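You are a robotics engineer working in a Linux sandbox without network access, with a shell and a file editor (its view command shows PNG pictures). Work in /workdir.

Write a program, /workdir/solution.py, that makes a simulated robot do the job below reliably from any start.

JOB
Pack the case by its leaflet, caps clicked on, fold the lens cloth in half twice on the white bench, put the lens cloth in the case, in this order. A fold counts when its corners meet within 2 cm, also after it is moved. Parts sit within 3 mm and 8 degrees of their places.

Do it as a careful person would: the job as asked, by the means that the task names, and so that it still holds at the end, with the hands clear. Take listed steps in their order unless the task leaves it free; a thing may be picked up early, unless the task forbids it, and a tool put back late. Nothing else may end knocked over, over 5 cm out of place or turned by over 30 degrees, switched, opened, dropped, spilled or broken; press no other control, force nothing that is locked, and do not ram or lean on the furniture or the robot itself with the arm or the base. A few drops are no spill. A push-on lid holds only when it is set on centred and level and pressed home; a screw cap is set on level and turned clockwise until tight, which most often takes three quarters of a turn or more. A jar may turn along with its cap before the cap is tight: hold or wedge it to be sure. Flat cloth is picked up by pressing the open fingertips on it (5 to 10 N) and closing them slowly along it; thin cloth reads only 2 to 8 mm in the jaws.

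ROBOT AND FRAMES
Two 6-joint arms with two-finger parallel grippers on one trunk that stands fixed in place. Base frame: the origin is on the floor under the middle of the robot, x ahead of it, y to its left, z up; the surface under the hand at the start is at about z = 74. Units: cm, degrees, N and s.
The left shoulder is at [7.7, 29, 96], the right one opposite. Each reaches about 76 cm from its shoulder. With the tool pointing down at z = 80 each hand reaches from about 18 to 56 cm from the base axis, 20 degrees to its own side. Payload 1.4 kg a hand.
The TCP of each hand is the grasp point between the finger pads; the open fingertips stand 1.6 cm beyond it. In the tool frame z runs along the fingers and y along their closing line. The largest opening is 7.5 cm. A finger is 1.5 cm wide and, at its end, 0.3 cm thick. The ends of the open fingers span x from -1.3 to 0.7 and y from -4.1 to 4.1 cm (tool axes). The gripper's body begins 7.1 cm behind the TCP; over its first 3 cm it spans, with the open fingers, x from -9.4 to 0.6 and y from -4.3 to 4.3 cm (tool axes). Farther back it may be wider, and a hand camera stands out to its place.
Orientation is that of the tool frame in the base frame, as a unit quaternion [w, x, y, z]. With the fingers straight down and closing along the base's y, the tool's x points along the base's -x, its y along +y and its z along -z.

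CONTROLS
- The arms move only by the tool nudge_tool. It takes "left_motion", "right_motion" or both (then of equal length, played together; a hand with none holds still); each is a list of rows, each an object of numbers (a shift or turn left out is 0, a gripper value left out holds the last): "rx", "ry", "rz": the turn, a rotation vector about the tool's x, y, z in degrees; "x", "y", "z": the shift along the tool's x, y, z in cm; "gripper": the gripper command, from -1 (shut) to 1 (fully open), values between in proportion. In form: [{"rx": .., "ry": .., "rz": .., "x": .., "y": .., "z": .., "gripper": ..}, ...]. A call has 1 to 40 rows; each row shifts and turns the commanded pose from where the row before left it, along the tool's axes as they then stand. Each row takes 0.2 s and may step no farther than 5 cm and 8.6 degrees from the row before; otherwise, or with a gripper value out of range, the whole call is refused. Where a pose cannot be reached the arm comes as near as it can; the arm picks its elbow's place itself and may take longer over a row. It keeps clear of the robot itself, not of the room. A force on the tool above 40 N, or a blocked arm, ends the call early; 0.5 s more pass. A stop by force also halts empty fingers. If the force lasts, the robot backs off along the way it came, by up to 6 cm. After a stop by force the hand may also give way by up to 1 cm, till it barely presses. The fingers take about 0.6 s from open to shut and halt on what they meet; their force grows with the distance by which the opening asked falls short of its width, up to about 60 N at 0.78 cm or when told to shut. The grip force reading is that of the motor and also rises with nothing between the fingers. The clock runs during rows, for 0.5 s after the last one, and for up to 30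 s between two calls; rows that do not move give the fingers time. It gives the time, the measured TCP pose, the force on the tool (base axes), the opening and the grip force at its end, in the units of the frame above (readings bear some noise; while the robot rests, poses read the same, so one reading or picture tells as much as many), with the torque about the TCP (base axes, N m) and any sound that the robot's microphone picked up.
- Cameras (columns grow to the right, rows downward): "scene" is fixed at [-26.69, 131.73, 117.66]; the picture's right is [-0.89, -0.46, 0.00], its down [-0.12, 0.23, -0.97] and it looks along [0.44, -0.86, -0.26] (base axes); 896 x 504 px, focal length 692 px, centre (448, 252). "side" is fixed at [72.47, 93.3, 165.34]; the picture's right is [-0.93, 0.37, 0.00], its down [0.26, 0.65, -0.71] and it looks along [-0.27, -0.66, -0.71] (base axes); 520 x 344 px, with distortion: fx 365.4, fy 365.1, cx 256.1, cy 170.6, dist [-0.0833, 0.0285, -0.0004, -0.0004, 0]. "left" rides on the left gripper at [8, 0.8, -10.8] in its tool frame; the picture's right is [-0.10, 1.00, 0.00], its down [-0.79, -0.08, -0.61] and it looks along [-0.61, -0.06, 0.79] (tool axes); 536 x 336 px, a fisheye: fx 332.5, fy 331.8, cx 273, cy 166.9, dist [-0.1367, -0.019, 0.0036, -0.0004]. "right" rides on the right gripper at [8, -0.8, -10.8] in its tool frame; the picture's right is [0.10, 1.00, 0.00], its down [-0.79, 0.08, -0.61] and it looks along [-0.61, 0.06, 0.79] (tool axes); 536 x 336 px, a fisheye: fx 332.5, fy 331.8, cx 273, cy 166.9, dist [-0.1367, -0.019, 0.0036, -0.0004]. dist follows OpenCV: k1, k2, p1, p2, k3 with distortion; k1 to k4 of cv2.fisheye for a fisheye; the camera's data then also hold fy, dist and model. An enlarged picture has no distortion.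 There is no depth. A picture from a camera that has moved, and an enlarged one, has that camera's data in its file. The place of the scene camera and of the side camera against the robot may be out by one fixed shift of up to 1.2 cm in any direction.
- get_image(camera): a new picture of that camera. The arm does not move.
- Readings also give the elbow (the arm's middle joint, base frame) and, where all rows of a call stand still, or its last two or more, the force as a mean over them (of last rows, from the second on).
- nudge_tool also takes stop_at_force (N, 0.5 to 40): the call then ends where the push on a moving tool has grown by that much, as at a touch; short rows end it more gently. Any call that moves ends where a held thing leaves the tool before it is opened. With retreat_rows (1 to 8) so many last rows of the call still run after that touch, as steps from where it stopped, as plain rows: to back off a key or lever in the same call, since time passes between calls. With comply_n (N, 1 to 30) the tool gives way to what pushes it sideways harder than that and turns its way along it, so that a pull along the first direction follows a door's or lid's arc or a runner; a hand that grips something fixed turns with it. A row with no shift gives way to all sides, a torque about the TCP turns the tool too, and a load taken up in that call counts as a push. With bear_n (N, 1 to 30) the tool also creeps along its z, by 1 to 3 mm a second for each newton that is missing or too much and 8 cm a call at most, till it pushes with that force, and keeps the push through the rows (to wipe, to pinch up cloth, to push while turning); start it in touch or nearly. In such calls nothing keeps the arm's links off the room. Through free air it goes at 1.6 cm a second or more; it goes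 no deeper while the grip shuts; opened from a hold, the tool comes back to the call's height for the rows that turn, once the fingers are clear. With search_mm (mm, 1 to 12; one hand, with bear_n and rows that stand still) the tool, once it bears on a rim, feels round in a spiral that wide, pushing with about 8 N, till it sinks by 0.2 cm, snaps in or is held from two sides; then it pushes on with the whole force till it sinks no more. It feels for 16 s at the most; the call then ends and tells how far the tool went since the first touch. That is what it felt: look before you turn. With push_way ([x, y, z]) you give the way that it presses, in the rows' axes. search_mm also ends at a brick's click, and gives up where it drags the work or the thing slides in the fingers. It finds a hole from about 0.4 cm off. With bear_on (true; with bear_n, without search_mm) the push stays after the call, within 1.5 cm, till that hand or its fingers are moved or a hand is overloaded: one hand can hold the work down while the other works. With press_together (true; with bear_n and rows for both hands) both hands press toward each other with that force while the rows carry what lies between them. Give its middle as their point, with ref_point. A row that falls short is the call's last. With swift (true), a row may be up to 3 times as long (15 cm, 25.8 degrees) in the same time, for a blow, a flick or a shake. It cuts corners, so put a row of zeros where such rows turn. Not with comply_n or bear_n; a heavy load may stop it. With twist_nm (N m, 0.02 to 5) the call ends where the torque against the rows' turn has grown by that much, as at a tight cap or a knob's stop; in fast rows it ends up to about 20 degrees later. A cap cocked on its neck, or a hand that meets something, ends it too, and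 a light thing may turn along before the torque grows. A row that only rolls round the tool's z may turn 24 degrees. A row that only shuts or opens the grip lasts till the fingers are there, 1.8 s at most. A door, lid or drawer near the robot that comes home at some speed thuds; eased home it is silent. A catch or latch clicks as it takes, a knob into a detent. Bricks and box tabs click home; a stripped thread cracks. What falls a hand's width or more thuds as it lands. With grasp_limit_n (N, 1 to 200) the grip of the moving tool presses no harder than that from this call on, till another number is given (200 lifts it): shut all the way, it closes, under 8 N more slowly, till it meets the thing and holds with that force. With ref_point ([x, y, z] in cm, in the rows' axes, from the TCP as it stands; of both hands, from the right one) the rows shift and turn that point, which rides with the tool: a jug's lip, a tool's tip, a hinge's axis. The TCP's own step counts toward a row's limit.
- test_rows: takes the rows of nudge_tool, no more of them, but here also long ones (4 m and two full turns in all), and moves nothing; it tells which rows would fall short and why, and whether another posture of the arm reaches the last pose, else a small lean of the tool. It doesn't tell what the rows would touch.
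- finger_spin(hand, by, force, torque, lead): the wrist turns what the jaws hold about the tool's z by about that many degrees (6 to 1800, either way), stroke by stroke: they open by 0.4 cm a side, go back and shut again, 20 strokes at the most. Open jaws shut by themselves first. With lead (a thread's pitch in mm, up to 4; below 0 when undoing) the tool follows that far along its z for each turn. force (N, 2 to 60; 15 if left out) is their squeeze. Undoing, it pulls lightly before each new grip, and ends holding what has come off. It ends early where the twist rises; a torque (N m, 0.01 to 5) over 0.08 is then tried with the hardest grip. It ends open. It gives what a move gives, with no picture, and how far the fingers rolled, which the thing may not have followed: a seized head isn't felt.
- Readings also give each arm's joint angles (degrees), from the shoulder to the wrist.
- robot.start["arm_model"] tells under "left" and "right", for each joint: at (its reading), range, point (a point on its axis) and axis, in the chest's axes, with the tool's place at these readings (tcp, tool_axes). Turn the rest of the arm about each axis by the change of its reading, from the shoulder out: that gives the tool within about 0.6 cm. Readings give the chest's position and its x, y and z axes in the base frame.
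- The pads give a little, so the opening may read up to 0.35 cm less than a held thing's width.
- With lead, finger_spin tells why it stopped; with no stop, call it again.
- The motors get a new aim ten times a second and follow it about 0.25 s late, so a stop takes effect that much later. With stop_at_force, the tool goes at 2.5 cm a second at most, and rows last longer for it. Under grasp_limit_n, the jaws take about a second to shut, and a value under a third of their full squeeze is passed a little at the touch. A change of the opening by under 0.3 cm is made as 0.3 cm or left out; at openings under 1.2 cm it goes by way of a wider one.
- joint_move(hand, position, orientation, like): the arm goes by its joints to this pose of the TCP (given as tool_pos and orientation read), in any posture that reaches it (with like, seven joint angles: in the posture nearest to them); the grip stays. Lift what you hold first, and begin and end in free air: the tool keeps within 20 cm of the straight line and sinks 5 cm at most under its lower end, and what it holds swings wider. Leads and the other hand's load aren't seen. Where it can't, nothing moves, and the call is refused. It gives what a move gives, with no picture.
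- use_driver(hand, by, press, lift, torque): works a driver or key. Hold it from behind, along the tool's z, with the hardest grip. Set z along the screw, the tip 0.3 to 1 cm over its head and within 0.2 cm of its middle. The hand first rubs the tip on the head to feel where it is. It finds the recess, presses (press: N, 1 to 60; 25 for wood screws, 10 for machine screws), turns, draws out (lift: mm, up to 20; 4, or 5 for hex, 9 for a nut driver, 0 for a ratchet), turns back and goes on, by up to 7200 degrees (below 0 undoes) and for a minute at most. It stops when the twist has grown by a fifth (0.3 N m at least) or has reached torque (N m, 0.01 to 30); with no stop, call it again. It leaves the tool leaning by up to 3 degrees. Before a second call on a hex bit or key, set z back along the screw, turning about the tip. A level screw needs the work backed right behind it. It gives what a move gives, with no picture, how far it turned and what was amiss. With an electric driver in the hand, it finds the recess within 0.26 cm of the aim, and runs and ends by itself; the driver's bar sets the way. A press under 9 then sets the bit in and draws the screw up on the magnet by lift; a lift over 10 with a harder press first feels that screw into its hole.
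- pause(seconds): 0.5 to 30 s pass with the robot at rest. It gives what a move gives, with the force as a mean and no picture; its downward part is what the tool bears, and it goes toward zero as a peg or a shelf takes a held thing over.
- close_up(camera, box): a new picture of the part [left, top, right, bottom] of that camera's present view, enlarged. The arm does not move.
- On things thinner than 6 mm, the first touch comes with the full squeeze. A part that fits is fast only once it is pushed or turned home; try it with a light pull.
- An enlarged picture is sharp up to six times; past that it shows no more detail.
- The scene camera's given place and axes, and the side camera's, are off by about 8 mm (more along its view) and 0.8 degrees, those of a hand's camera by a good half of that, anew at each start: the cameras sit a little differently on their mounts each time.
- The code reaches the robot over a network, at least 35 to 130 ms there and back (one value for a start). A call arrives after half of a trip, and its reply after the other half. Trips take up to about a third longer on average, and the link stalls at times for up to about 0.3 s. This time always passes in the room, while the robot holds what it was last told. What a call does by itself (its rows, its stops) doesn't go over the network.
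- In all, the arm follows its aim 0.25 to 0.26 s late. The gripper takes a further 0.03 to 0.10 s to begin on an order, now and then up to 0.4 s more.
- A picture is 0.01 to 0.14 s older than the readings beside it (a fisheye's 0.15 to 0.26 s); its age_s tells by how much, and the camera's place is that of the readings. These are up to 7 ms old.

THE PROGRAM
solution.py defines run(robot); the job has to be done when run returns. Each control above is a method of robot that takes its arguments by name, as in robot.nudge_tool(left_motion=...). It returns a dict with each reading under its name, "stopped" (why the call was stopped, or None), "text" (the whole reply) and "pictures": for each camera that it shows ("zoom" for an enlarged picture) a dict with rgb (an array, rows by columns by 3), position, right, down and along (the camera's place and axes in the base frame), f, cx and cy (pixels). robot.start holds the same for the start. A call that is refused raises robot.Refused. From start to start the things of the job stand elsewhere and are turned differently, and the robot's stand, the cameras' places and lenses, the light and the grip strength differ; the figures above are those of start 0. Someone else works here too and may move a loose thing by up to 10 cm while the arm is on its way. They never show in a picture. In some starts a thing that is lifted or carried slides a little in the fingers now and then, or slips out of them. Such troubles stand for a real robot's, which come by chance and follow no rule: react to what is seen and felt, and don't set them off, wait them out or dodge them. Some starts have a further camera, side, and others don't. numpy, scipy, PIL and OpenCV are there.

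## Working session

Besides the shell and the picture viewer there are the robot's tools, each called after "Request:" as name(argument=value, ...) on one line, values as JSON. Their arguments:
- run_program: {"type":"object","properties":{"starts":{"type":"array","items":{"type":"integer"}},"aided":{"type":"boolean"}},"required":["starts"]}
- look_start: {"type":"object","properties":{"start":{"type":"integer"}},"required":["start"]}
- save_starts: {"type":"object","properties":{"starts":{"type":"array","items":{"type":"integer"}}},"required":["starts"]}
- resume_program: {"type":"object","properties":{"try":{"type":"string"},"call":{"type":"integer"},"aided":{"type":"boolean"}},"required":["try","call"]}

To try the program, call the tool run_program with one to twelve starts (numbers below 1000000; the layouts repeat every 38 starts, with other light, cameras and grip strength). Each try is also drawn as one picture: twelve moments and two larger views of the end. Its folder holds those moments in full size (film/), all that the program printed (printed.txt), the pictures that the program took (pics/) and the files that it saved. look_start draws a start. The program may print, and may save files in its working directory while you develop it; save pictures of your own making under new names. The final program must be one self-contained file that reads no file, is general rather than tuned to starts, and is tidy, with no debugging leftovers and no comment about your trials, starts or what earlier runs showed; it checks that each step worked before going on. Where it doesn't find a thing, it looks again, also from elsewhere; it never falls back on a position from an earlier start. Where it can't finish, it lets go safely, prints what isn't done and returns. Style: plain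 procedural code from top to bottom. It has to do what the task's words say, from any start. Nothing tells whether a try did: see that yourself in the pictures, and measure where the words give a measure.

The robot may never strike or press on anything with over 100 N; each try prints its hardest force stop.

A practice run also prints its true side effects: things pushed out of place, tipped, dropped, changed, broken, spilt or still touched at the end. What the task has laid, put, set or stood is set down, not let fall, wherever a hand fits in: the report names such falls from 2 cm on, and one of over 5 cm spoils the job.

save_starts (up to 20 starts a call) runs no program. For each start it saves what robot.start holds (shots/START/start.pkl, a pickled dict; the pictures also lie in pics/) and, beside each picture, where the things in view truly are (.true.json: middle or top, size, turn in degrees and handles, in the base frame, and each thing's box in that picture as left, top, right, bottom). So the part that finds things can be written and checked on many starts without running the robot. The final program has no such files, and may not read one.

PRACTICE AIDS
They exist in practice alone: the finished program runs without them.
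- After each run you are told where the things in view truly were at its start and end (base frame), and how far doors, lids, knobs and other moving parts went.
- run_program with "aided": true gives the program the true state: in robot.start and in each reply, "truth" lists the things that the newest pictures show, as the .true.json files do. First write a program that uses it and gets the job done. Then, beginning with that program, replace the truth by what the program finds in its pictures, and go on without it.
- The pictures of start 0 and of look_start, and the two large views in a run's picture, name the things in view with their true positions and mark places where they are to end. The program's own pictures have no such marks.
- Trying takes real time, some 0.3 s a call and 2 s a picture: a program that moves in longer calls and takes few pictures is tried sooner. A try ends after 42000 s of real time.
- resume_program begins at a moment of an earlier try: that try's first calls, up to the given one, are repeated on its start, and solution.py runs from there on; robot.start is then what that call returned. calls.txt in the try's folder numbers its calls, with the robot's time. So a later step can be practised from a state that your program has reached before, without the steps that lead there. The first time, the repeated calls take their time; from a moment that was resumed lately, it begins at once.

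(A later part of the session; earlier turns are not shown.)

View /workdir/v/a.png

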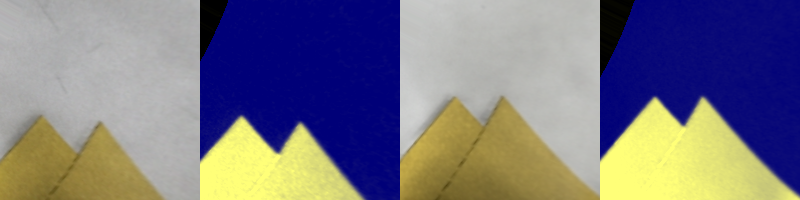

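```bash
cd /workdir/dev; wc -l p*.py; cat p8.py
```

```text
   189 p1.py
   244 p2.py
   256 p3.py
   260 p4.py
    70 p5.py
   185 p6.py
   114 p7.py
   114 p7_v4.py
   128 p7_v5.py
   441 p8.py
   180 p8_old.py
   366 p8_sfold.py
   313 p8_v2.py
   318 p8_v3.py
   352 p8_v4.py
   407 p8_v5.py
  3937 total
# ---------------------------------------------------------------- handling the cloth

TIP = shift(.7, 0, 1.6)     # the corner of the fingertips that meets the bench
INSET = 1.2                 # how far from the cloth's side the fingertips pinch
LEANS = np.array([(turn, pitch, roll) for turn in range(-36, 37, 12) for pitch in range(-15, 46, 10)
                  for roll in range(-45, 61, 15)], float)
UPRIGHT = LEANS[(LEANS[:, 2] == 0) & (LEANS[:, 1] > 0)]
# First fold: how far past the middle each hand pinches, and its roll in laying down.
PAST, ROLL = {'left': -.4, 'right': .1}, {'left': 0, 'right': 45}
GIRTH = np.array([8, 8, 8, 8, 6, 5, 4.5, 4.5, 4.5, 4.5])    # radii of an arm, from the shoulder to the hand
OPT = dict(gape=5.0, out=.7, hook=0.0, side=0.0, pull=None, endz=.8, stroke=4.5, squeeze=200, inl=1.1, open=4.5)
STRICT = (10, 30, 12)       # leeway of the lean in laying down
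NO_WAY = 50                 # the cost of what cannot be done
# Ways of the fingertips: distance to the side on which the cloth comes to lie, and height.
HOVER = np.array([(0, 0), (0, 7)])
LAY = np.array([(20, 14.5), (19, 12.2), (14, 10.3), (9, 7), (5, 3.5), (0, 1.2)])
# Second fold: how far the strip is first drawn in, and how far back and how high the hands go for that.
PULLS = np.array([(0, -5, 6), (4, 0, 10), (7, 0, 13), (10, 3, 13), (13, 6, 13)])


def leaning(points, yaw, leans):
    """Tool poses with the fingertips at the points, for each lean (turn, pitch and roll) from the yaw."""
    turn, pitch, roll = np.reshape(leans, (-1, 3)).T
    R = Rotation.from_euler('ZXY', np.c_[yaw + turn, roll, 180 - pitch], degrees=True).as_matrix()
    poses = np.tile(np.eye(4), np.shape(points)[:-1] + (len(R), 1, 1))
    poses[..., :3, :3], poses[..., :3, 3] = R, np.asarray(points)[..., None, :] - R @ TIP[:3, 3]
    return poses


def way_points(places, line, way):
    """The points of a way that ends at each of the places, coming from the left of the line."""
    xy = np.reshape(places, (-1, 1, 2)) + way[:, :1] * direction(line + 90)
    return np.dstack([xy, np.broadcast_to(BENCH + way[:, 1], xy.shape[:2])])


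def lean_costs(hand, points, yaw, leans, liked=(0, 15, 0), fence=(0, np.inf), leeway=(25, 50, 45)):
    """What each lean costs at each point; much if out of reach, in the way of things, or beyond the fence.

    The fence keeps the hands apart. It is given by its bearing and its distance from the fingertips.
    """
    hull = hand_points(5)[::2] - TIP[:3, 3]
    cloud = hull[hull[:, 2] < -3] @ leaning(np.zeros(3), yaw, leans)[:, :3, :3].transpose(0, 2, 1)
    room = joint_room(hand, leaning(points, yaw, leans))
    free = (room > -8) & ((cloud[..., :2] @ direction(fence[0])).max(1) < fence[1])
    index = np.nonzero(free)
    cloud = points[index[:-1]][:, None] + cloud[index[-1]]
    free[index] = (on_map(W['floor'], cloud) < cloud[..., 2] - 1).all(1)
    return (3 * np.exp(-np.maximum(room, -8) / 3) + NO_WAY * (room < 0) + 9 * NO_WAY * ~free
            + (((leans - liked) / leeway) ** 2).sum(1))


def line_ends(middles, line, span):
    """Place, yaw and fence of each hand on a line: far apart both face along it, close together they face each other."""
    left, right = (middles + s * span / 2 * direction(line) for s in (1, -1))
    if span > 20:
        return {'right': (right, line, (line, 7.5)), 'left': (left, line, (line + 180, span - 9))}
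    return {'right': (right, line, (line, 3.5)), 'left': (left, line + 180, (line + 180, 5.7))}


def skeleton(hand, poses):
    """Middles of balls, with the radii in GIRTH, that fill the arm at each of the poses."""
    q = np.radians(joints_for(hand, poses))
    out = np.c_[direction(-SIDE[hand] * np.degrees(q[:, 0])), np.zeros(len(q))]
    angles = np.c_[q[:, 1], q[:, 1] + q[:, 2] - np.pi / 2, q[:, 1] + q[:, 2]][:, [0, 0, 0, 1, 2, 2, 2, 2], None]
    links = np.array([8.8, 8.8, 8.8, 6, 6.1, 6.1, 6.1, 6.1])[:, None] * (np.sin(angles) * out[:, None] + np.cos(angles) * [0, 0, 1])
    arm = [6, 30 * SIDE[hand], 96] + 2 * out[:, None] + np.cumsum(links, 1)
    return np.hstack([arm, placed_points(poses, np.array([(-4.4, 0, -16.6), (-4.4, 0, -11)]))])


def lean_pair(point, line, span, liked, leeway=(25, 50, 45)):
    """The cost and the poses of the best leans for both hands around a point, with the arms clear of each other."""
    costs, poses, balls = [], [], []
    for hand, (place, yaw, fence) in line_ends(point[:2], line, span).items():
        cost = lean_costs(hand, np.r_[place, point[2]][None], yaw, LEANS, liked[hand], fence, leeway)[0]
        good = cost.argsort()[:60]
        costs.append(cost[good])
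        poses.append(leaning(np.r_[place, point[2]], yaw, LEANS[good]))
        balls.append(skeleton(hand, poses[-1]))
    gaps = (norm(balls[0][:, None, :, None] - balls[1][:, None]) - GIRTH[:, None] - GIRTH).min((2, 3))
    cost = costs[0][:, None] + costs[1] + np.exp(np.minimum(4 - gaps, 6))
    i, j = np.unravel_index(cost.argmin(), cost.shape)
    note(('gap', gaps[i, j]))
    return cost[i, j], {'right': poses[0][i], 'left': poses[1][j]}


def both_cost(middles, line, span, way):
    """For each middle the cost of having both hands upright on the line, at the heights of the way."""
    return sum(lean_costs(hand, way_points(places, line, way), yaw, UPRIGHT, fence=fence).mean(1).min(-1)
               for hand, (places, yaw, fence) in line_ends(middles, line, span).items())


def lay_cost(end, line, span):
    """The cost of drawing the hanging cloth down till the fingertips are around the end."""
    liked = {hand: (0, 20, ROLL[hand]) for hand in SIDE}
    first, middle, last = way_points(end, line, LAY[[0, 3, -1]])[0]
    return np.mean([lean_pair(first, line, span, liked)[0], lean_pair(middle, line, span, liked)[0],
                    lean_pair(last, line, span, liked, STRICT)[0]])


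def flip_costs(middles, line, width, length):
    """For each of the PULLS and each middle of a strip, the cost of laying its near end on its far end."""
    ahead, span, costs = direction(line - 90), width - 2.2, []
    starts = middles - (length / 2 - 3) * ahead
    for pull, back, height in PULLS:
        room = (middles - pull * ahead)[:, 0] - abs(ahead[1]) * width / 2 - W['front']
        costs.append(both_cost(starts - back * ahead, line, span, np.array([(0, height)])) + room / 15 + NO_WAY * (room < 2)
                     + both_cost(starts + (length - 1 - pull) * ahead, line, span, HOVER))
    return both_cost(starts - ahead, line, span, HOVER) + np.array(costs)


def free_places(line, width, length, step=2.0):
    """Middles at which such a rectangle lies on the bench, clear of all things."""
    middles = grid_points(np.arange(W['front'] + 6, 62, step), np.arange(-40, 40, step))[:, :2]
    ground = spots((middles[:, None], line, width, length), *grid_points(*[np.linspace(-1, 1, 15)] * 2).T[:2])
    return middles[((on_map(W['floor'], ground) == BENCH) & (ground[..., 0] > W['front'])).all(1)]


def cheapest(options, what):
    """The rest of the option whose first entry, its cost, is the lowest."""
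    best = min(options, key=lambda option: option[0], default=[np.inf])
    note(('cost', what, round(best[0], 1)))
    if best[0] > NO_WAY / 3:
        raise Trouble('there is no way to ' + what)
    return best[1:]


def fingertips(hand):
    return (tool_now(hand) @ TIP)[:3, 3]


def set_all_fingers(hands, widths):
    return send({hand: [joints_for(hand, W['command'][hand])] * len(widths) for hand in hands}, widths)


def bear_down(hand, force):
    for _ in range(3):
        height = fingertips(hand)[2]
        press(hand, TIP, force)
        if height - fingertips(hand)[2] < .6:
            break


def land(hand, down, width, force):
    """Presses the open fingertips on the cloth at the pose."""
    glide(hand, shift(z=.8) @ down, 1.5, width)
    settle(hand, shift(z=.8) @ down, within=(.15, .15, .4, .7, .7, 3))
    glide(hand, shift(z=-.2) @ down, .4)
    bear_down(hand, force)


def pinch(hands, width, force, sweep=(0, 0, 0)):
    """Closes the fingers along the cloth on which they press; gives the thinnest hold.

    With a sweep the hands move that way meanwhile, so that the finger on that side stays where it is.
    """
    W['squeeze'].update(dict.fromkeys(hands, OPT['squeeze'] if np.any(sweep) else 200))
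    widths = np.r_[np.arange(width, 1.25, -.35), 0, 0]
    steps = np.outer((width - np.maximum(widths, .6)) / 2 + .7, sweep)
    if not send({hand: [joints_for(hand, shift(*step) @ W['command'][hand]) for step in steps] for hand in hands}, widths):
        for hand in hands:
            press(hand, TIP, force)
        set_all_fingers(hands, [0, 0])
    for hand in hands:
        press(hand, TIP, 0)
    return min(map(opening, hands))


def unpinch(hands, width, sweep=np.zeros(3)):
    """Opens the fingers and lifts them off.

    With a sweep only the finger on that side opens, and the other one then strokes the cloth flat that way.
    """
    widths = np.minimum(np.arange(1.3, width + (2 * OPT['stroke'] if sweep.any() else 1), .6), width)
    steps = np.outer(.65 + .3 * np.arange(len(widths)), sweep)
    follow({hand: [shift(*step) @ tool_now(hand) for step in steps] for hand in hands}, widths)
    note('stroked2')
    follow(paths_to({hand: tool_now(hand) for hand in hands}, {hand: shift(z=6) @ tool_now(hand) for hand in hands}, 1))


def slide(piece, goal, goal_line):
    """Draws the flat cloth over the bench under both fingertips, till its middle lies at the goal."""
    middle, line, width, length = piece
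    steps = np.linspace(0, 1, 3 + int(max(norm(goal - middle), abs(goal_line - line) / 3) / 1.5))
    frames = np.array([pose(rot([0, 0, line - 90 + k * (goal_line - line)]), [*(middle + k * (goal - middle)), BENCH])
                       for k in steps])
    options = []
    for x, y, _ in grid_points(np.array([-1, 0, 1]) * (length / 2 - 5), np.array([-1, 0, 1]) * (width / 2 - 5.5)):
        way = apply(frames[-1], [x, y, 0]) - apply(frames[0], [x, y, 0])
        lead = unit(way) @ (apply(frames[0], [x, y, 0]) - frames[0][:3, 3])
        for hand in SIDE:
            for yaw in range(-180, 180, 30):
                for pitch in (5, 20, 35):
                    poses = frames @ tool([x, y, 0], yaw, pitch) @ inv(TIP)
                    room, cloud = joint_room(hand, poses).min(), placed_points(poses, hand_points(6)[::2])
                    if room > 2 and (on_map(W['floor'], cloud) < cloud[..., 2] + 1).all():
                        options.append((-norm(way) - lead + pitch / 10 + 20 / room, hand, poses))
    hand, poses = cheapest(options, 'slide the cloth into reach')
    use(hand)
    travel(hand, shift(z=2) @ poses[0], 6)
    settle(hand, shift(z=.6) @ poses[0], within=(.5, .5, .4, .6, .6, 5))
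    follow({hand: [poses[0]] * 8 + list(poses)}, bear_n=3)
    lag = (poses[-1] @ TIP)[:2, 3] - fingertips(hand)[:2]       # the soft wrist stays behind by about as much each time
    follow({hand: path_to(tool_now(hand), shift(*lag) @ poses[-1], least=8)}, bear_n=3)
    glide(hand, shift(z=4) @ tool_now(hand), 1.5)


def bring_near(piece):
    """Slides the flat cloth to where both hands reach the ends of its midline; tells whether that was needed."""
    middle, line, width, length = piece
    now, options = both_cost(middle, line, width - 2 * INSET, HOVER)[0], []
    for goal_line in range(70, 111, 10):
        middles = free_places(goal_line, width - 1, length - 1, 1.5)
        cost = both_cost(middles, goal_line, width - 2 * INSET, HOVER) + norm(middles - middle) / 40
        options += [(c + abs(goal_line - line) / 100, m, goal_line) for c, m in zip(cost, middles)]
    goal, goal_line = cheapest(options + [(now - .8, middle, line)], 'reach the cloth with both hands')
    if goal is not middle:
        slide(piece, goal, goal_line)
    return goal is not middle


# ---------------------------------------------------------------- folding

def pose_to_see(hand, down, places):
    """The pose nearest to a hover over down at which the hand's camera shows most of the ground around the places."""
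    view, wrist = W['open view'][hand], shift(-4.4, 0, -24)
    around = np.vstack([grid_points([x - 1.6, x + 1.6], [y - 1.6, y + 1.6]) for x, y in places])
    options = []
    for tilt, height, _ in grid_points(np.arange(0, 36, 5), np.arange(7, 20)):
        T = shift(z=height) @ down @ wrist @ twist([0, 0, 0, 0, tilt, 0]) @ inv(wrist)
        cloud = apply(T, hand_points(4))
        if (T @ TIP)[2, 3] > BENCH + 5.5 and (cloud[:, 2] > on_map(W['floor'], cloud) + 1.5).all():
            hidden = ~usable(view, project(view, apply(view['tool'] @ inv(T), around)))
            options.append((hidden.sum() + tilt / 25 + height / 15 + np.maximum(1 - joint_room(hand, T), 0), T))
    return cheapest(options, 'look at the cloth')[0]


def upright_lean(hand, place, yaw, fence):
    return UPRIGHT[lean_costs(hand, way_points(place, 0, HOVER), yaw, UPRIGHT, fence=fence)[0].sum(0).argmin()]


def view_from_above(hand, down, places):
    """Takes a picture of the places and then hovers over the pose."""
    travel(hand, pose_to_see(hand, down, places), 4)
    view = look(hand)
    glide(hand, shift(z=4) @ down)
    return view


def aim_between(hand, down, piece):
    """Moves the pose for a pinch at the hand's side of the flat cloth till it is midway between the two corners."""
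    line, place, out = piece[1], (down @ TIP)[:2, 3], direction(piece[1]) * SIDE[hand]
    corners, ahead = spots(piece, [1, -1], SIDE[hand]), direction(line - 90)
    view = view_from_above(hand, down, corners)
    seen = [see_corner(view, corner, bearing(corner - piece[0]), 0) for corner in corners]
    edge = see_edge(view, place + INSET * out - 2.5 * ahead, 5 * ahead, -out)
    moved = [ahead @ (found - corner) for found, corner in zip(seen, corners) if found is not None]
    note(('aim', hand, *seen, edge))
    return shift(*((np.mean(moved) if moved else 0) + PAST[hand]) * ahead - (edge or 0) * out) @ down


def move_line(point, line, span, liked, leeway=(25, 50, 45)):
    """Brings the fingertips of both hands together onto a line around a point."""
    left, right = fingertips('left'), fingertips('right')
    start, start_line, ways = (left + right) / 2, bearing(left - right), {hand: [tool_now(hand)] for hand in SIDE}
    for k in np.linspace(0, 1, 2 + int(max(norm(point - start) / 6, abs(line - start_line) / 15)))[1:]:
        cost, poses = lean_pair(start + k * (point - start), start_line + k * (line - start_line), span, liked, leeway)
        note(('pair', cost))
        for hand, way in paths_to({hand: way[-1] for hand, way in ways.items()}, poses, 1.5, 4).items():
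            ways[hand] += way
    if not follow({hand: way[1:] for hand, way in ways.items()}) or min(map(opening, SIDE)) < .06:
        raise Trouble('the cloth slipped from the fingers')


def plan_strip(piece):
    """Where the fingertips end the first fold, and on what line, so that both hands reach the strip for the second."""
    middle, line, width, length = piece
    options = []
    for goal_line in range(-20, 31, 10):
        middles = free_places(goal_line, width + 3, length / 2 + 3)
        again = flip_costs(middles, goal_line + 90, length / 2, width).min(0) + norm(middles - middle) / 100
        for i in again.argsort()[:12]:
            end = middles[i] - (length / 4 - 2.3) * direction(goal_line + 90)
            options.append((again[i] + lay_cost(end, goal_line, width - 2 * INSET) + abs(goal_line) / 100, end, goal_line))
    return cheapest(options, 'lay down the folded cloth')


def fold_first(piece):
    """Lifts the cloth by both ends of its midline, so that the halves hang together, and draws it down as a strip."""
    middle, line, width, length = piece
    goal, goal_line = plan_strip(piece)
    leans, downs = {}, {}
    park('left')
    for hand, (place, yaw, fence) in line_ends(middle, line, width - 2 * INSET).items():
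        leans[hand] = upright_lean(hand, place, yaw, fence)
        downs[hand] = aim_between(hand, leaning(np.r_[place, BENCH], yaw, leans[hand])[0], piece)
    note(('fold', goal, goal_line, *leans.values()))
    for hand, down in downs.items():
        land(hand, down, 4.2, 8)
    if pinch(SIDE, 4.2, 8) < .08:
        raise Trouble('the hands did not get the cloth')
    note('pinched')
    left, right = fingertips('left'), fingertips('right')
    span, rolled = norm(left - right) - .3, {hand: (0, leans[hand][1], ROLL[hand]) for hand in SIDE}
    follow(paths_to({hand: tool_now(hand) for hand in SIDE}, {hand: shift(z=3.5) @ tool_now(hand) for hand in SIDE}, 1))
    move_line((left + right) / 2 + [0, 0, 15.5], bearing(left - right), span, leans)
    for k, point in enumerate(way_points(goal, goal_line, LAY)[0]):
        move_line(point, goal_line, span, *((leans,) if k < 1 else (rolled,) if k < 4 else (rolled, STRICT)))
    unpinch(SIDE, 3.5)
    note('rel')
    park('right')
    W['active'] = 'left'
    return goal + (length / 4 - 2.3) * direction(goal_line + 90), goal_line + 90, length / 2, width


def fold_second(piece):
    """Scoops up the strip's near end at both corners and lays it on the far end."""
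    middle, line, width, length = piece
    ahead, left, gape = direction(line - 90), direction(line), OPT['gape']
    pull, back, height = cheapest(zip(flip_costs(middle[None], line, width, length)[:, 0], *PULLS.T), 'fold the strip')
    if OPT['pull'] is not None: pull, back, height = PULLS[OPT['pull']]
    leans, downs, corners = {}, {}, {}
    park('left')
    for hand, (place, yaw, fence) in line_ends(spots(piece, -1, 0) + (gape / 2 - OPT['out']) * ahead - (OPT['inl'] - 1.1) / 2 * left, line, width - 1.1 - OPT['inl']).items():
        if OPT['inl'] > 2: fence = fence[0], 3.5
        leans[hand], corner = upright_lean(hand, place, yaw, fence), spots(piece, -1, SIDE[hand])
        down = leaning(np.r_[place, BENCH], yaw, leans[hand] + [0, 0, 3 * SIDE[hand]])[0]
        seen = see_corner(view_from_above(hand, down, [corner]), corner, line + 90 - 45 * SIDE[hand], 0)
        note(('aim', hand, corner, seen))
        corners[hand] = corner if seen is None else seen
        downs[hand] = shift(*corners[hand] - corner) @ down
    note(('fold', pull, *leans.values()))
    for hand, down in downs.items():
        land(hand, down, gape, 6)
    hook, inset = (fingertips('left')[:2] + gape / 2 * ahead - corners['left']) @ np.c_[ahead, -left]
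    note('landed2')
    if pinch(SIDE, gape, 6, np.r_[ahead, 0]) < .08:
        raise Trouble('the hands did not get the cloth')
    note('shut2')
    start, across = (fingertips('left') + fingertips('right'))[:2] / 2, (fingertips('left') - fingertips('right'))[:2]
    span, line, run = norm(across) - .2, bearing(across), length - 2 * hook - pull
    for along, z in (1.5 - back / 10, 3), (-back, height), (run / 2 - pull / 2 + 1, max(8, height - 3)):
        move_line(np.r_[start + along * ahead, BENCH + z], line, span, leans)
    note('way2')
    far = spots(piece, 1, 1) - pull * ahead
    for along, z in (-5.5, 5.5), (-2.5, 3), (0, 1.8), (0, OPT['endz']):
        goal = far + (along - hook - OPT['hook']) * ahead - (inset + OPT['side']) * left
        move_line(np.r_[goal - span / 2 * direction(line), BENCH + z], line, span, leans, STRICT)
        seen = see_corner(look('left'), far, line - 45, 0) if along else None
        note(('aim', 'far', far, seen, hook, inset))
        far = far if seen is None else seen
    note('laid2')
    unpinch(SIDE, OPT['open'], np.r_[ahead, 0])
    note('rel2')
    park('right')
    W['active'] = 'left'
    return middle + (length / 4 - pull) * ahead, line, width, length / 2


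# ---------------------------------------------------------------- bringing the folded cloth into the case

NIP = 2.5       # how far from the closed corner the fingertips pinch
TRAIL = 10.0    # how far behind the fingertips lies the point about which the dragged cloth turns
LANE = -21.0    # the x, in the case's frame, along which it passes the case


def drag_way(place, course, reach):
    """Points of the fingertips and courses that draw the cloth along the front of the case and slantwise into the bay.

    The cloth's middle is reach behind the fingertips.
    """
    case = W['scene']['case']
    slant = direction(45)
    pivot = apply(inv(case), np.r_[place - TRAIL * direction(course), BENCH])[:2]
    stations = [(LANE, min(pivot[1] - 8, CASE_HALF[1] + 12)), BAY_MIDDLE + LANE * slant / slant[0],
                BAY_MIDDLE - (TRAIL - reach) * slant]
    stations = stations[2 if pivot[1] - pivot[0] < BAY_MIDDLE[1] + 4 else 1 if pivot[1] < CASE_HALF[1] + 14 else 0:]
    pivots, courses = [pivot], [course - bearing(case[:, 0])]
    for station in stations:
        turn = (bearing(station - pivots[-1]) - courses[-1] + 180) % 360 - 180
        swing, run = 1 + int(abs(turn) / 9), 1 + int(norm(station - pivots[-1]) / 2)
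        pivots += [pivots[-1]] * swing + list(np.linspace(pivots[-1], station, run + 1)[1:])
        courses += list(courses[-1] + turn * np.minimum(np.arange(1, swing + run + 1) / swing, 1))
    xy = np.array(pivots) + TRAIL * direction(np.array(courses))
    outside = (abs(xy) - CASE_HALF).max(1)
    heights = np.interp(outside, [4, 8], [CASE_RIM + 1.5, 1.6])
    return apply(case, np.c_[xy, heights]), np.array(courses) + bearing(case[:, 0])


def plan_drag(points, courses):
    """The hand, its pose for the pinch and its poses along as much of the way as is best done with one hold."""
    holds = []
    for hand in SIDE:
        for flip in (0, 180):
            along = np.array([lean_costs(hand, p[None], c + flip, LEANS, (0, 20, 0))[0] for p, c in zip(points, courses)])
            take = np.array([lean_costs(hand, way_points(p[:2], 0, HOVER), c + flip, UPRIGHT, (0, 20, 0))[0].mean(0)
                             for p, c in zip(points, courses)]) + (UPRIGHT[:, 0] / 12) ** 2 + 9 * (points[:, 2:] > BENCH + 2)
            holds.append((hand, flip, along, take))
    rest = np.zeros(len(points))
    for i in range(len(points) - 2, -1, -1):
        options = [(2 + take[i].min() + np.maximum.accumulate(along[i:].min(1))[1:] + rest[i + 1:], hand, flip, along, take)
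                   for hand, flip, along, take in holds]
        cost, hand, flip, along, take = min(options, key=lambda option: option[0].min())
        rest[i] = cost.min()
    cheapest([(rest[0] - 4,)], 'bring the cloth to the case')
    poses = [leaning(p, c + flip, LEANS[k])[0] for p, c, k in zip(points[:cost.argmin() + 2], courses, along.argmin(1))]
    return hand, leaning(np.r_[points[0, :2], BENCH], courses[0] + flip, UPRIGHT[take[0].argmin()])[0], poses


def stow(piece, course):
    """Draws the folded cloth by its closed corner, which points along the course, into the bay."""
    for _ in range(4):
        middle, line, width, length = piece
        reach = np.hypot(width, length) / 2 - NIP
        place = middle + reach * direction(course)
        points, courses = drag_way(place, course, reach)
        hand, down, poses = plan_drag(points, courses)
        note(('drag', hand, place, course, heading(down), len(poses), len(points)))
        use(hand)
        travel(hand, shift(z=7) @ down, 6)
        seen = see_corner(look(hand), place, course, NIP)
        down = down if seen is None else shift(*(seen - place)) @ down
        land(hand, down, 6, 5)
        if pinch([hand], 6, 5) < .1:
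            raise Trouble('the hand did not get the cloth')
        note('nipped')
        way = sum((path_to(A, B, 1.5, 5) for A, B in zip([tool_now(hand)] + poses[1:], poses[1:])), [])
        for i in range(0, len(way), 12):
            if not follow({hand: way[i:i + 12]}) or opening(hand) < .08:
                raise Trouble('the cloth slipped from the fingers')
            note('dragged')
        glide(hand, shift(z=BENCH + 1.2 - fingertips(hand)[2]) @ tool_now(hand), .6)
        course = courses[len(poses) - 1]
        piece = fingertips(hand)[:2] - reach * direction(course), course + 45, width, length
        unpinch([hand], 4.5)
        note('left')
        if len(poses) == len(points):
            return piece
        piece = rectangle(see_cloth(hand, piece)[0], course + 45)
        course = piece[1] - 45
```

```bash
cd /workdir/dev; cat p7.py; cat x26.py; cat x28.py; cat y3.py; cat b.sh
```

```text
# ---------------------------------------------------------------- seeing the cloth

CELL = .25
MAP_X, MAP_Y = np.arange(10, 95, CELL), np.arange(-55, 75, CELL)


def direction(angle):
    return np.stack([np.cos(np.radians(angle)), np.sin(np.radians(angle))], -1)


def bearing(v):
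    return np.degrees(np.arctan2(v[1], v[0]))


def top_view(views, z=BENCH + .15):
    """The bench seen from above, put together from the views, and where any of them shows it."""
    places = grid_points(MAP_X, MAP_Y, z)
    total, sight = np.zeros((len(places), 3)), np.zeros(len(places))
    for view in views:
        pixels, eye = project(view, places), view['camera'][:3, 3] - places
        weight = usable(view, pixels) * (30 * eye[:, 2] / norm(eye) ** 2) ** 6
        total += sample(view['image'], pixels) * weight[:, None]
        sight += weight
    return (total / (sight[:, None] + 1e-12)).reshape(len(MAP_X), len(MAP_Y), 3), sight.reshape(len(MAP_X), -1) > .003


def yellowness(colours):
    """1 for the cloth and 0 for the bench, in light and in shade."""
    red, green, blue = np.moveaxis(colours, -1, 0)
    return np.clip((1 - blue / (green + 1e-3)) / .55, 0, 1) * (green > .7 * red) * (red > .95 * green) * (red > .25)


def find_front(views):
    """The x at which the bench begins."""
    image, seen = top_view(views, BENCH)
    pale = (image.min(2) > .55) & (image.min(2) > .8 * image.max(2)) | (yellowness(image) > .5)
    span = abs(MAP_Y - W['scene']['case'][1, 3] - 10) < 40
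    off = ((seen & ~pale)[:, span].sum(1) >= .7 * seen[:, span].sum(1))
    nearest = min(T[0, 3] for T in W['scene'].values())
    return MAP_X[off & (MAP_X < nearest)].max(initial=17) + 1


def cloth_outline(views):
    """Points around the largest yellow patch, and the share of them that border on something seen."""
    image, seen = top_view(views)
    yellow = (seen & (yellowness(image) > .5)).astype(np.uint8)
    contours = cv2.findContours(cv2.morphologyEx(yellow, cv2.MORPH_OPEN, np.ones((3, 3))), cv2.RETR_EXTERNAL,
                                cv2.CHAIN_APPROX_NONE)[0]
    if not contours:
        return np.zeros((0, 2)), 0
    columns, rows = max(contours, key=cv2.contourArea)[:, 0].T
    return np.c_[MAP_X[rows], MAP_Y[columns]], cv2.erode(seen.astype(np.uint8), np.ones((5, 5)))[rows, columns].mean()


def rectangle(outline, line=90):
    """The smallest rectangle around the points: middle, the axis nearest to the line, width along it, and length."""
    (x, y), sizes, angle = cv2.minAreaRect(outline.astype(np.float32))
    k = round((line - angle) / 90)
    return np.array([x, y]), angle + 90 * k, sizes[k % 2] - .5, sizes[1 - k % 2] - .5


def spots(piece, ahead, across):
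    """Points of a rectangle, by shares of its half length and half width."""
    middle, line, width, length = piece
    return (middle + np.multiply.outer(ahead, direction(line - 90)) * length / 2
            + np.multiply.outer(across, direction(line)) * width / 2)


def see_cloth(hand, piece):
    """Looks at the cloth, which is thought to be this rectangle, till all of its outline is seen."""
    views, need = [], np.ones(8)
    targets = np.c_[spots(piece, [-1, -1, -1, 0, 1, 1, 1, 0], [-1, 0, 1, 1, 1, 0, -1, -1]), np.full(8, BENCH)]
    for _ in range(4):
        _, T, worth = best_view([hand], targets, need)
        use(hand)
        travel(hand, T, FULL_OPEN)
        views.append(look(hand))
        need = need * (1 - .8 * worth)
        outline, whole = cloth_outline(views)
        if whole > .99:
            break
    return outline, views


def see_edge(view, start, along, inward):
    """How far inward of the stretch from start to start + along the view shows an edge of the cloth, or None."""
    across = np.arange(-3, 3.01, .05)
    places = start + np.linspace(0, 1, 15)[:, None, None] * along + across[:, None] * inward
    pixels = project(view, np.dstack([places, np.full(places.shape[:2], BENCH + .15)]))
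    yellow, seen = yellowness(sample(view['image'], pixels)), usable(view, pixels)
    steps = np.where(seen[:, 12:] & seen[:, :-12], yellow[:, 12:] - yellow[:, :-12], 0)
    found = [np.average(across[6:-6], weights=np.maximum(s - .7 * s.max(), 0)) for s in steps if s.max() > .5]
    return np.median(found) if len(found) > 3 else None


def see_corner(view, place, course, depth):
    """The middle of the cloth at the depth behind its corner, which is near the place and points along the course.

    None if the corner is not in plain sight.
    """
    ahead, aside = np.arange(-4, 4 + depth, .05), np.arange(-3 - depth, 3.01 + depth, .05)
    places = place + ahead[:, None, None] * direction(course) + aside[:, None] * direction(course + 90)
    pixels = project(view, np.dstack([places, np.full(places.shape[:2], BENCH + .15 + depth / 5)]))
    seen = usable(view, pixels)
    yellow = (yellowness(sample(view['image'], pixels)) > .5) & seen
    row = np.flatnonzero(yellow.sum(1) > 8).max(initial=0)
    if not 20 * depth < row < len(ahead) - 10 or yellow[row, [0, -1]].any():
        return None
    if not seen[norm(places - places[row, yellow[row]].mean(0)) < .8].all():
        return None
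    row -= round(20 * depth)
    return places[row, yellow[row]].mean(0) if yellow[row].any() else None


def run(robot):
    begin(robot);OPT.update(VAR[START%38]);log(VAR[START%38])
    try:
        views=survey();o,whole=cloth_outline(views);W['front']=find_front(views)
        W['floor']=floor_map(1.5);P=rectangle(o)
        for attempt in range(4):
            o,views=see_cloth('left',P);P=rectangle(o)
            if attempt==3 or not bring_near(P): break
        dump();log('FLAT call',len(CALLS),P)
        Q=packet(fold_first(P),'strip');dump();log('STRIP call',len(CALLS),Q);frame2();FR['pics']=('rel2',)
        Q=packet(fold_second(Q),'packet');dump();log('PACKET call',len(CALLS),Q);diagnose(Q)
    except Exception: log(traceback.format_exc());print('FAILED',traceback.format_exc()[-100:])
    dump()


VAR={0:dict(inl=3.3),4:dict(endz=.5),11:dict(gape=3.6),23:dict(gape=6.5,stroke=5.5),30:dict(squeeze=8),5:dict(inl=3.3),14:dict(gape=4.2,out=1.0)}
def diagnose(Q):
    h='left';u,v=FR['u'],FR['v'];call('pause',seconds=20);r=st('waited')
    if MOCK or r[1:3,2].max()<75 or norm(r[1]-r[0])>5: return
    c=r[1:3,:2].mean(0);at=lambda a,b,z: leaning(np.r_[c+a*u+b*v,BENCH+z],bearing(u),(0,15,0))[0]
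    for b in (-1.2,-12.5,-7):
        travel(h,at(-3,b,4),0);glide(h,at(-3,b,.5),.7);glide(h,at(1.5,b,.2),.4);st('on %d'%b);glide(h,at(1.5,b,5),1);st('off')
    scenepic('diag',r.mean(0)+[-4,-6,2],half=(85,50))


def run(robot):
    L=open('/workdir/dev/queue.txt').read().strip().split('\n');open('/workdir/dev/queue.txt','w').write('\n'.join(L[1:]+L[:1]))
    run,*opt=L[0].split();log('again',L[0])
    try:
        resume(robot,run);W['floor']=floor_map(1.5);W['active']='left'
        for o in opt: exec(o)
        Q=eval([l for l in open(f'/workdir/runs/{run}/log.txt') if l.startswith('STRIP')][0].split(' ',3)[3].replace('array','np.array'))
        frame2();FR['pics']=('laid2','stroked2','rel2')
        Q=packet(fold_second(Q),'packet');dump();log('PACKET call',len(CALLS),Q)
    except Exception: log(traceback.format_exc());print('FAILED',traceback.format_exc()[-100:])
    dump()
TR={}
def st(tag,pic=False):
    r=true_cloth() if 'o' in FR else None
    if r is None: return
    M=np.c_[FR['u'],FR['v']];c=(r[:,:2]-FR['o'])@M;d=norm(r[:,None]-r[None])
    tp=[np.r_[(fingertips(h)[:2]-FR['o'])@M,fingertips(h)[2]-74].round(1) for h in SIDE]
    log(f'{tag:7s} u',c[:,0].round(1),'v',c[:,1].round(1),'z',(r[:,2]-74).round(1),'max',d.max().round(1),'w',opening('left'),opening('right'),*tp,len(CALLS))
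    if pic: scenepic(tag,r.mean(0)+[-4,-6,2],half=(85,50))
    return r
def frame2():
    c=true_cloth()
    if c is None: return
    c=c[:,:2];u=unit(c[0]+c[3]-c[1]-c[2]);FR.update(u=u,v=direction(bearing(u)+90),o=c[2],k=2);log('o',c[2],bearing(u));st('strip')
def note(tag):
    if type(tag)==tuple:
        if tag[0] in('fold','drag','aim','cost') or tag[0]=='pair' and tag[1]>6: log(*tag)
    elif tag.endswith('2') or tag in('nipped','left'):
        r=st(tag,tag in FR.get('pics',()))
        if tag in('rel2','left') and r is not None:
            c=(r[:,:2]-r[:,:2].mean(0))@np.c_[FR['u'],FR['v']];print(tag,'u',c[:,0].round(1),'v',c[:,1].round(1),'max',norm(r[:,None]-r[None]).max().round(1))
    elif tag=='rel':
        c=true_cloth()
        if c is None: return
        U=unit((c[1]+c[2]-c[0]-c[3])[:2]);u,v=c[:,:2]@U,c[:,:2]@direction(bearing(U)-90)
        print('fold 1 gap %.1f %.1f shear %.1f %.1f'%(v[0]-v[3],v[1]-v[2],u[0]-u[3],u[1]-u[2]))
#!/bin/bash
cd /workdir/dev; ./mk.sh p1.py p2.py p3.py p4.py p5.py p6.py p7.py p8.py dbg.py cx.py rx.py y0.py y2.py "$@"
```

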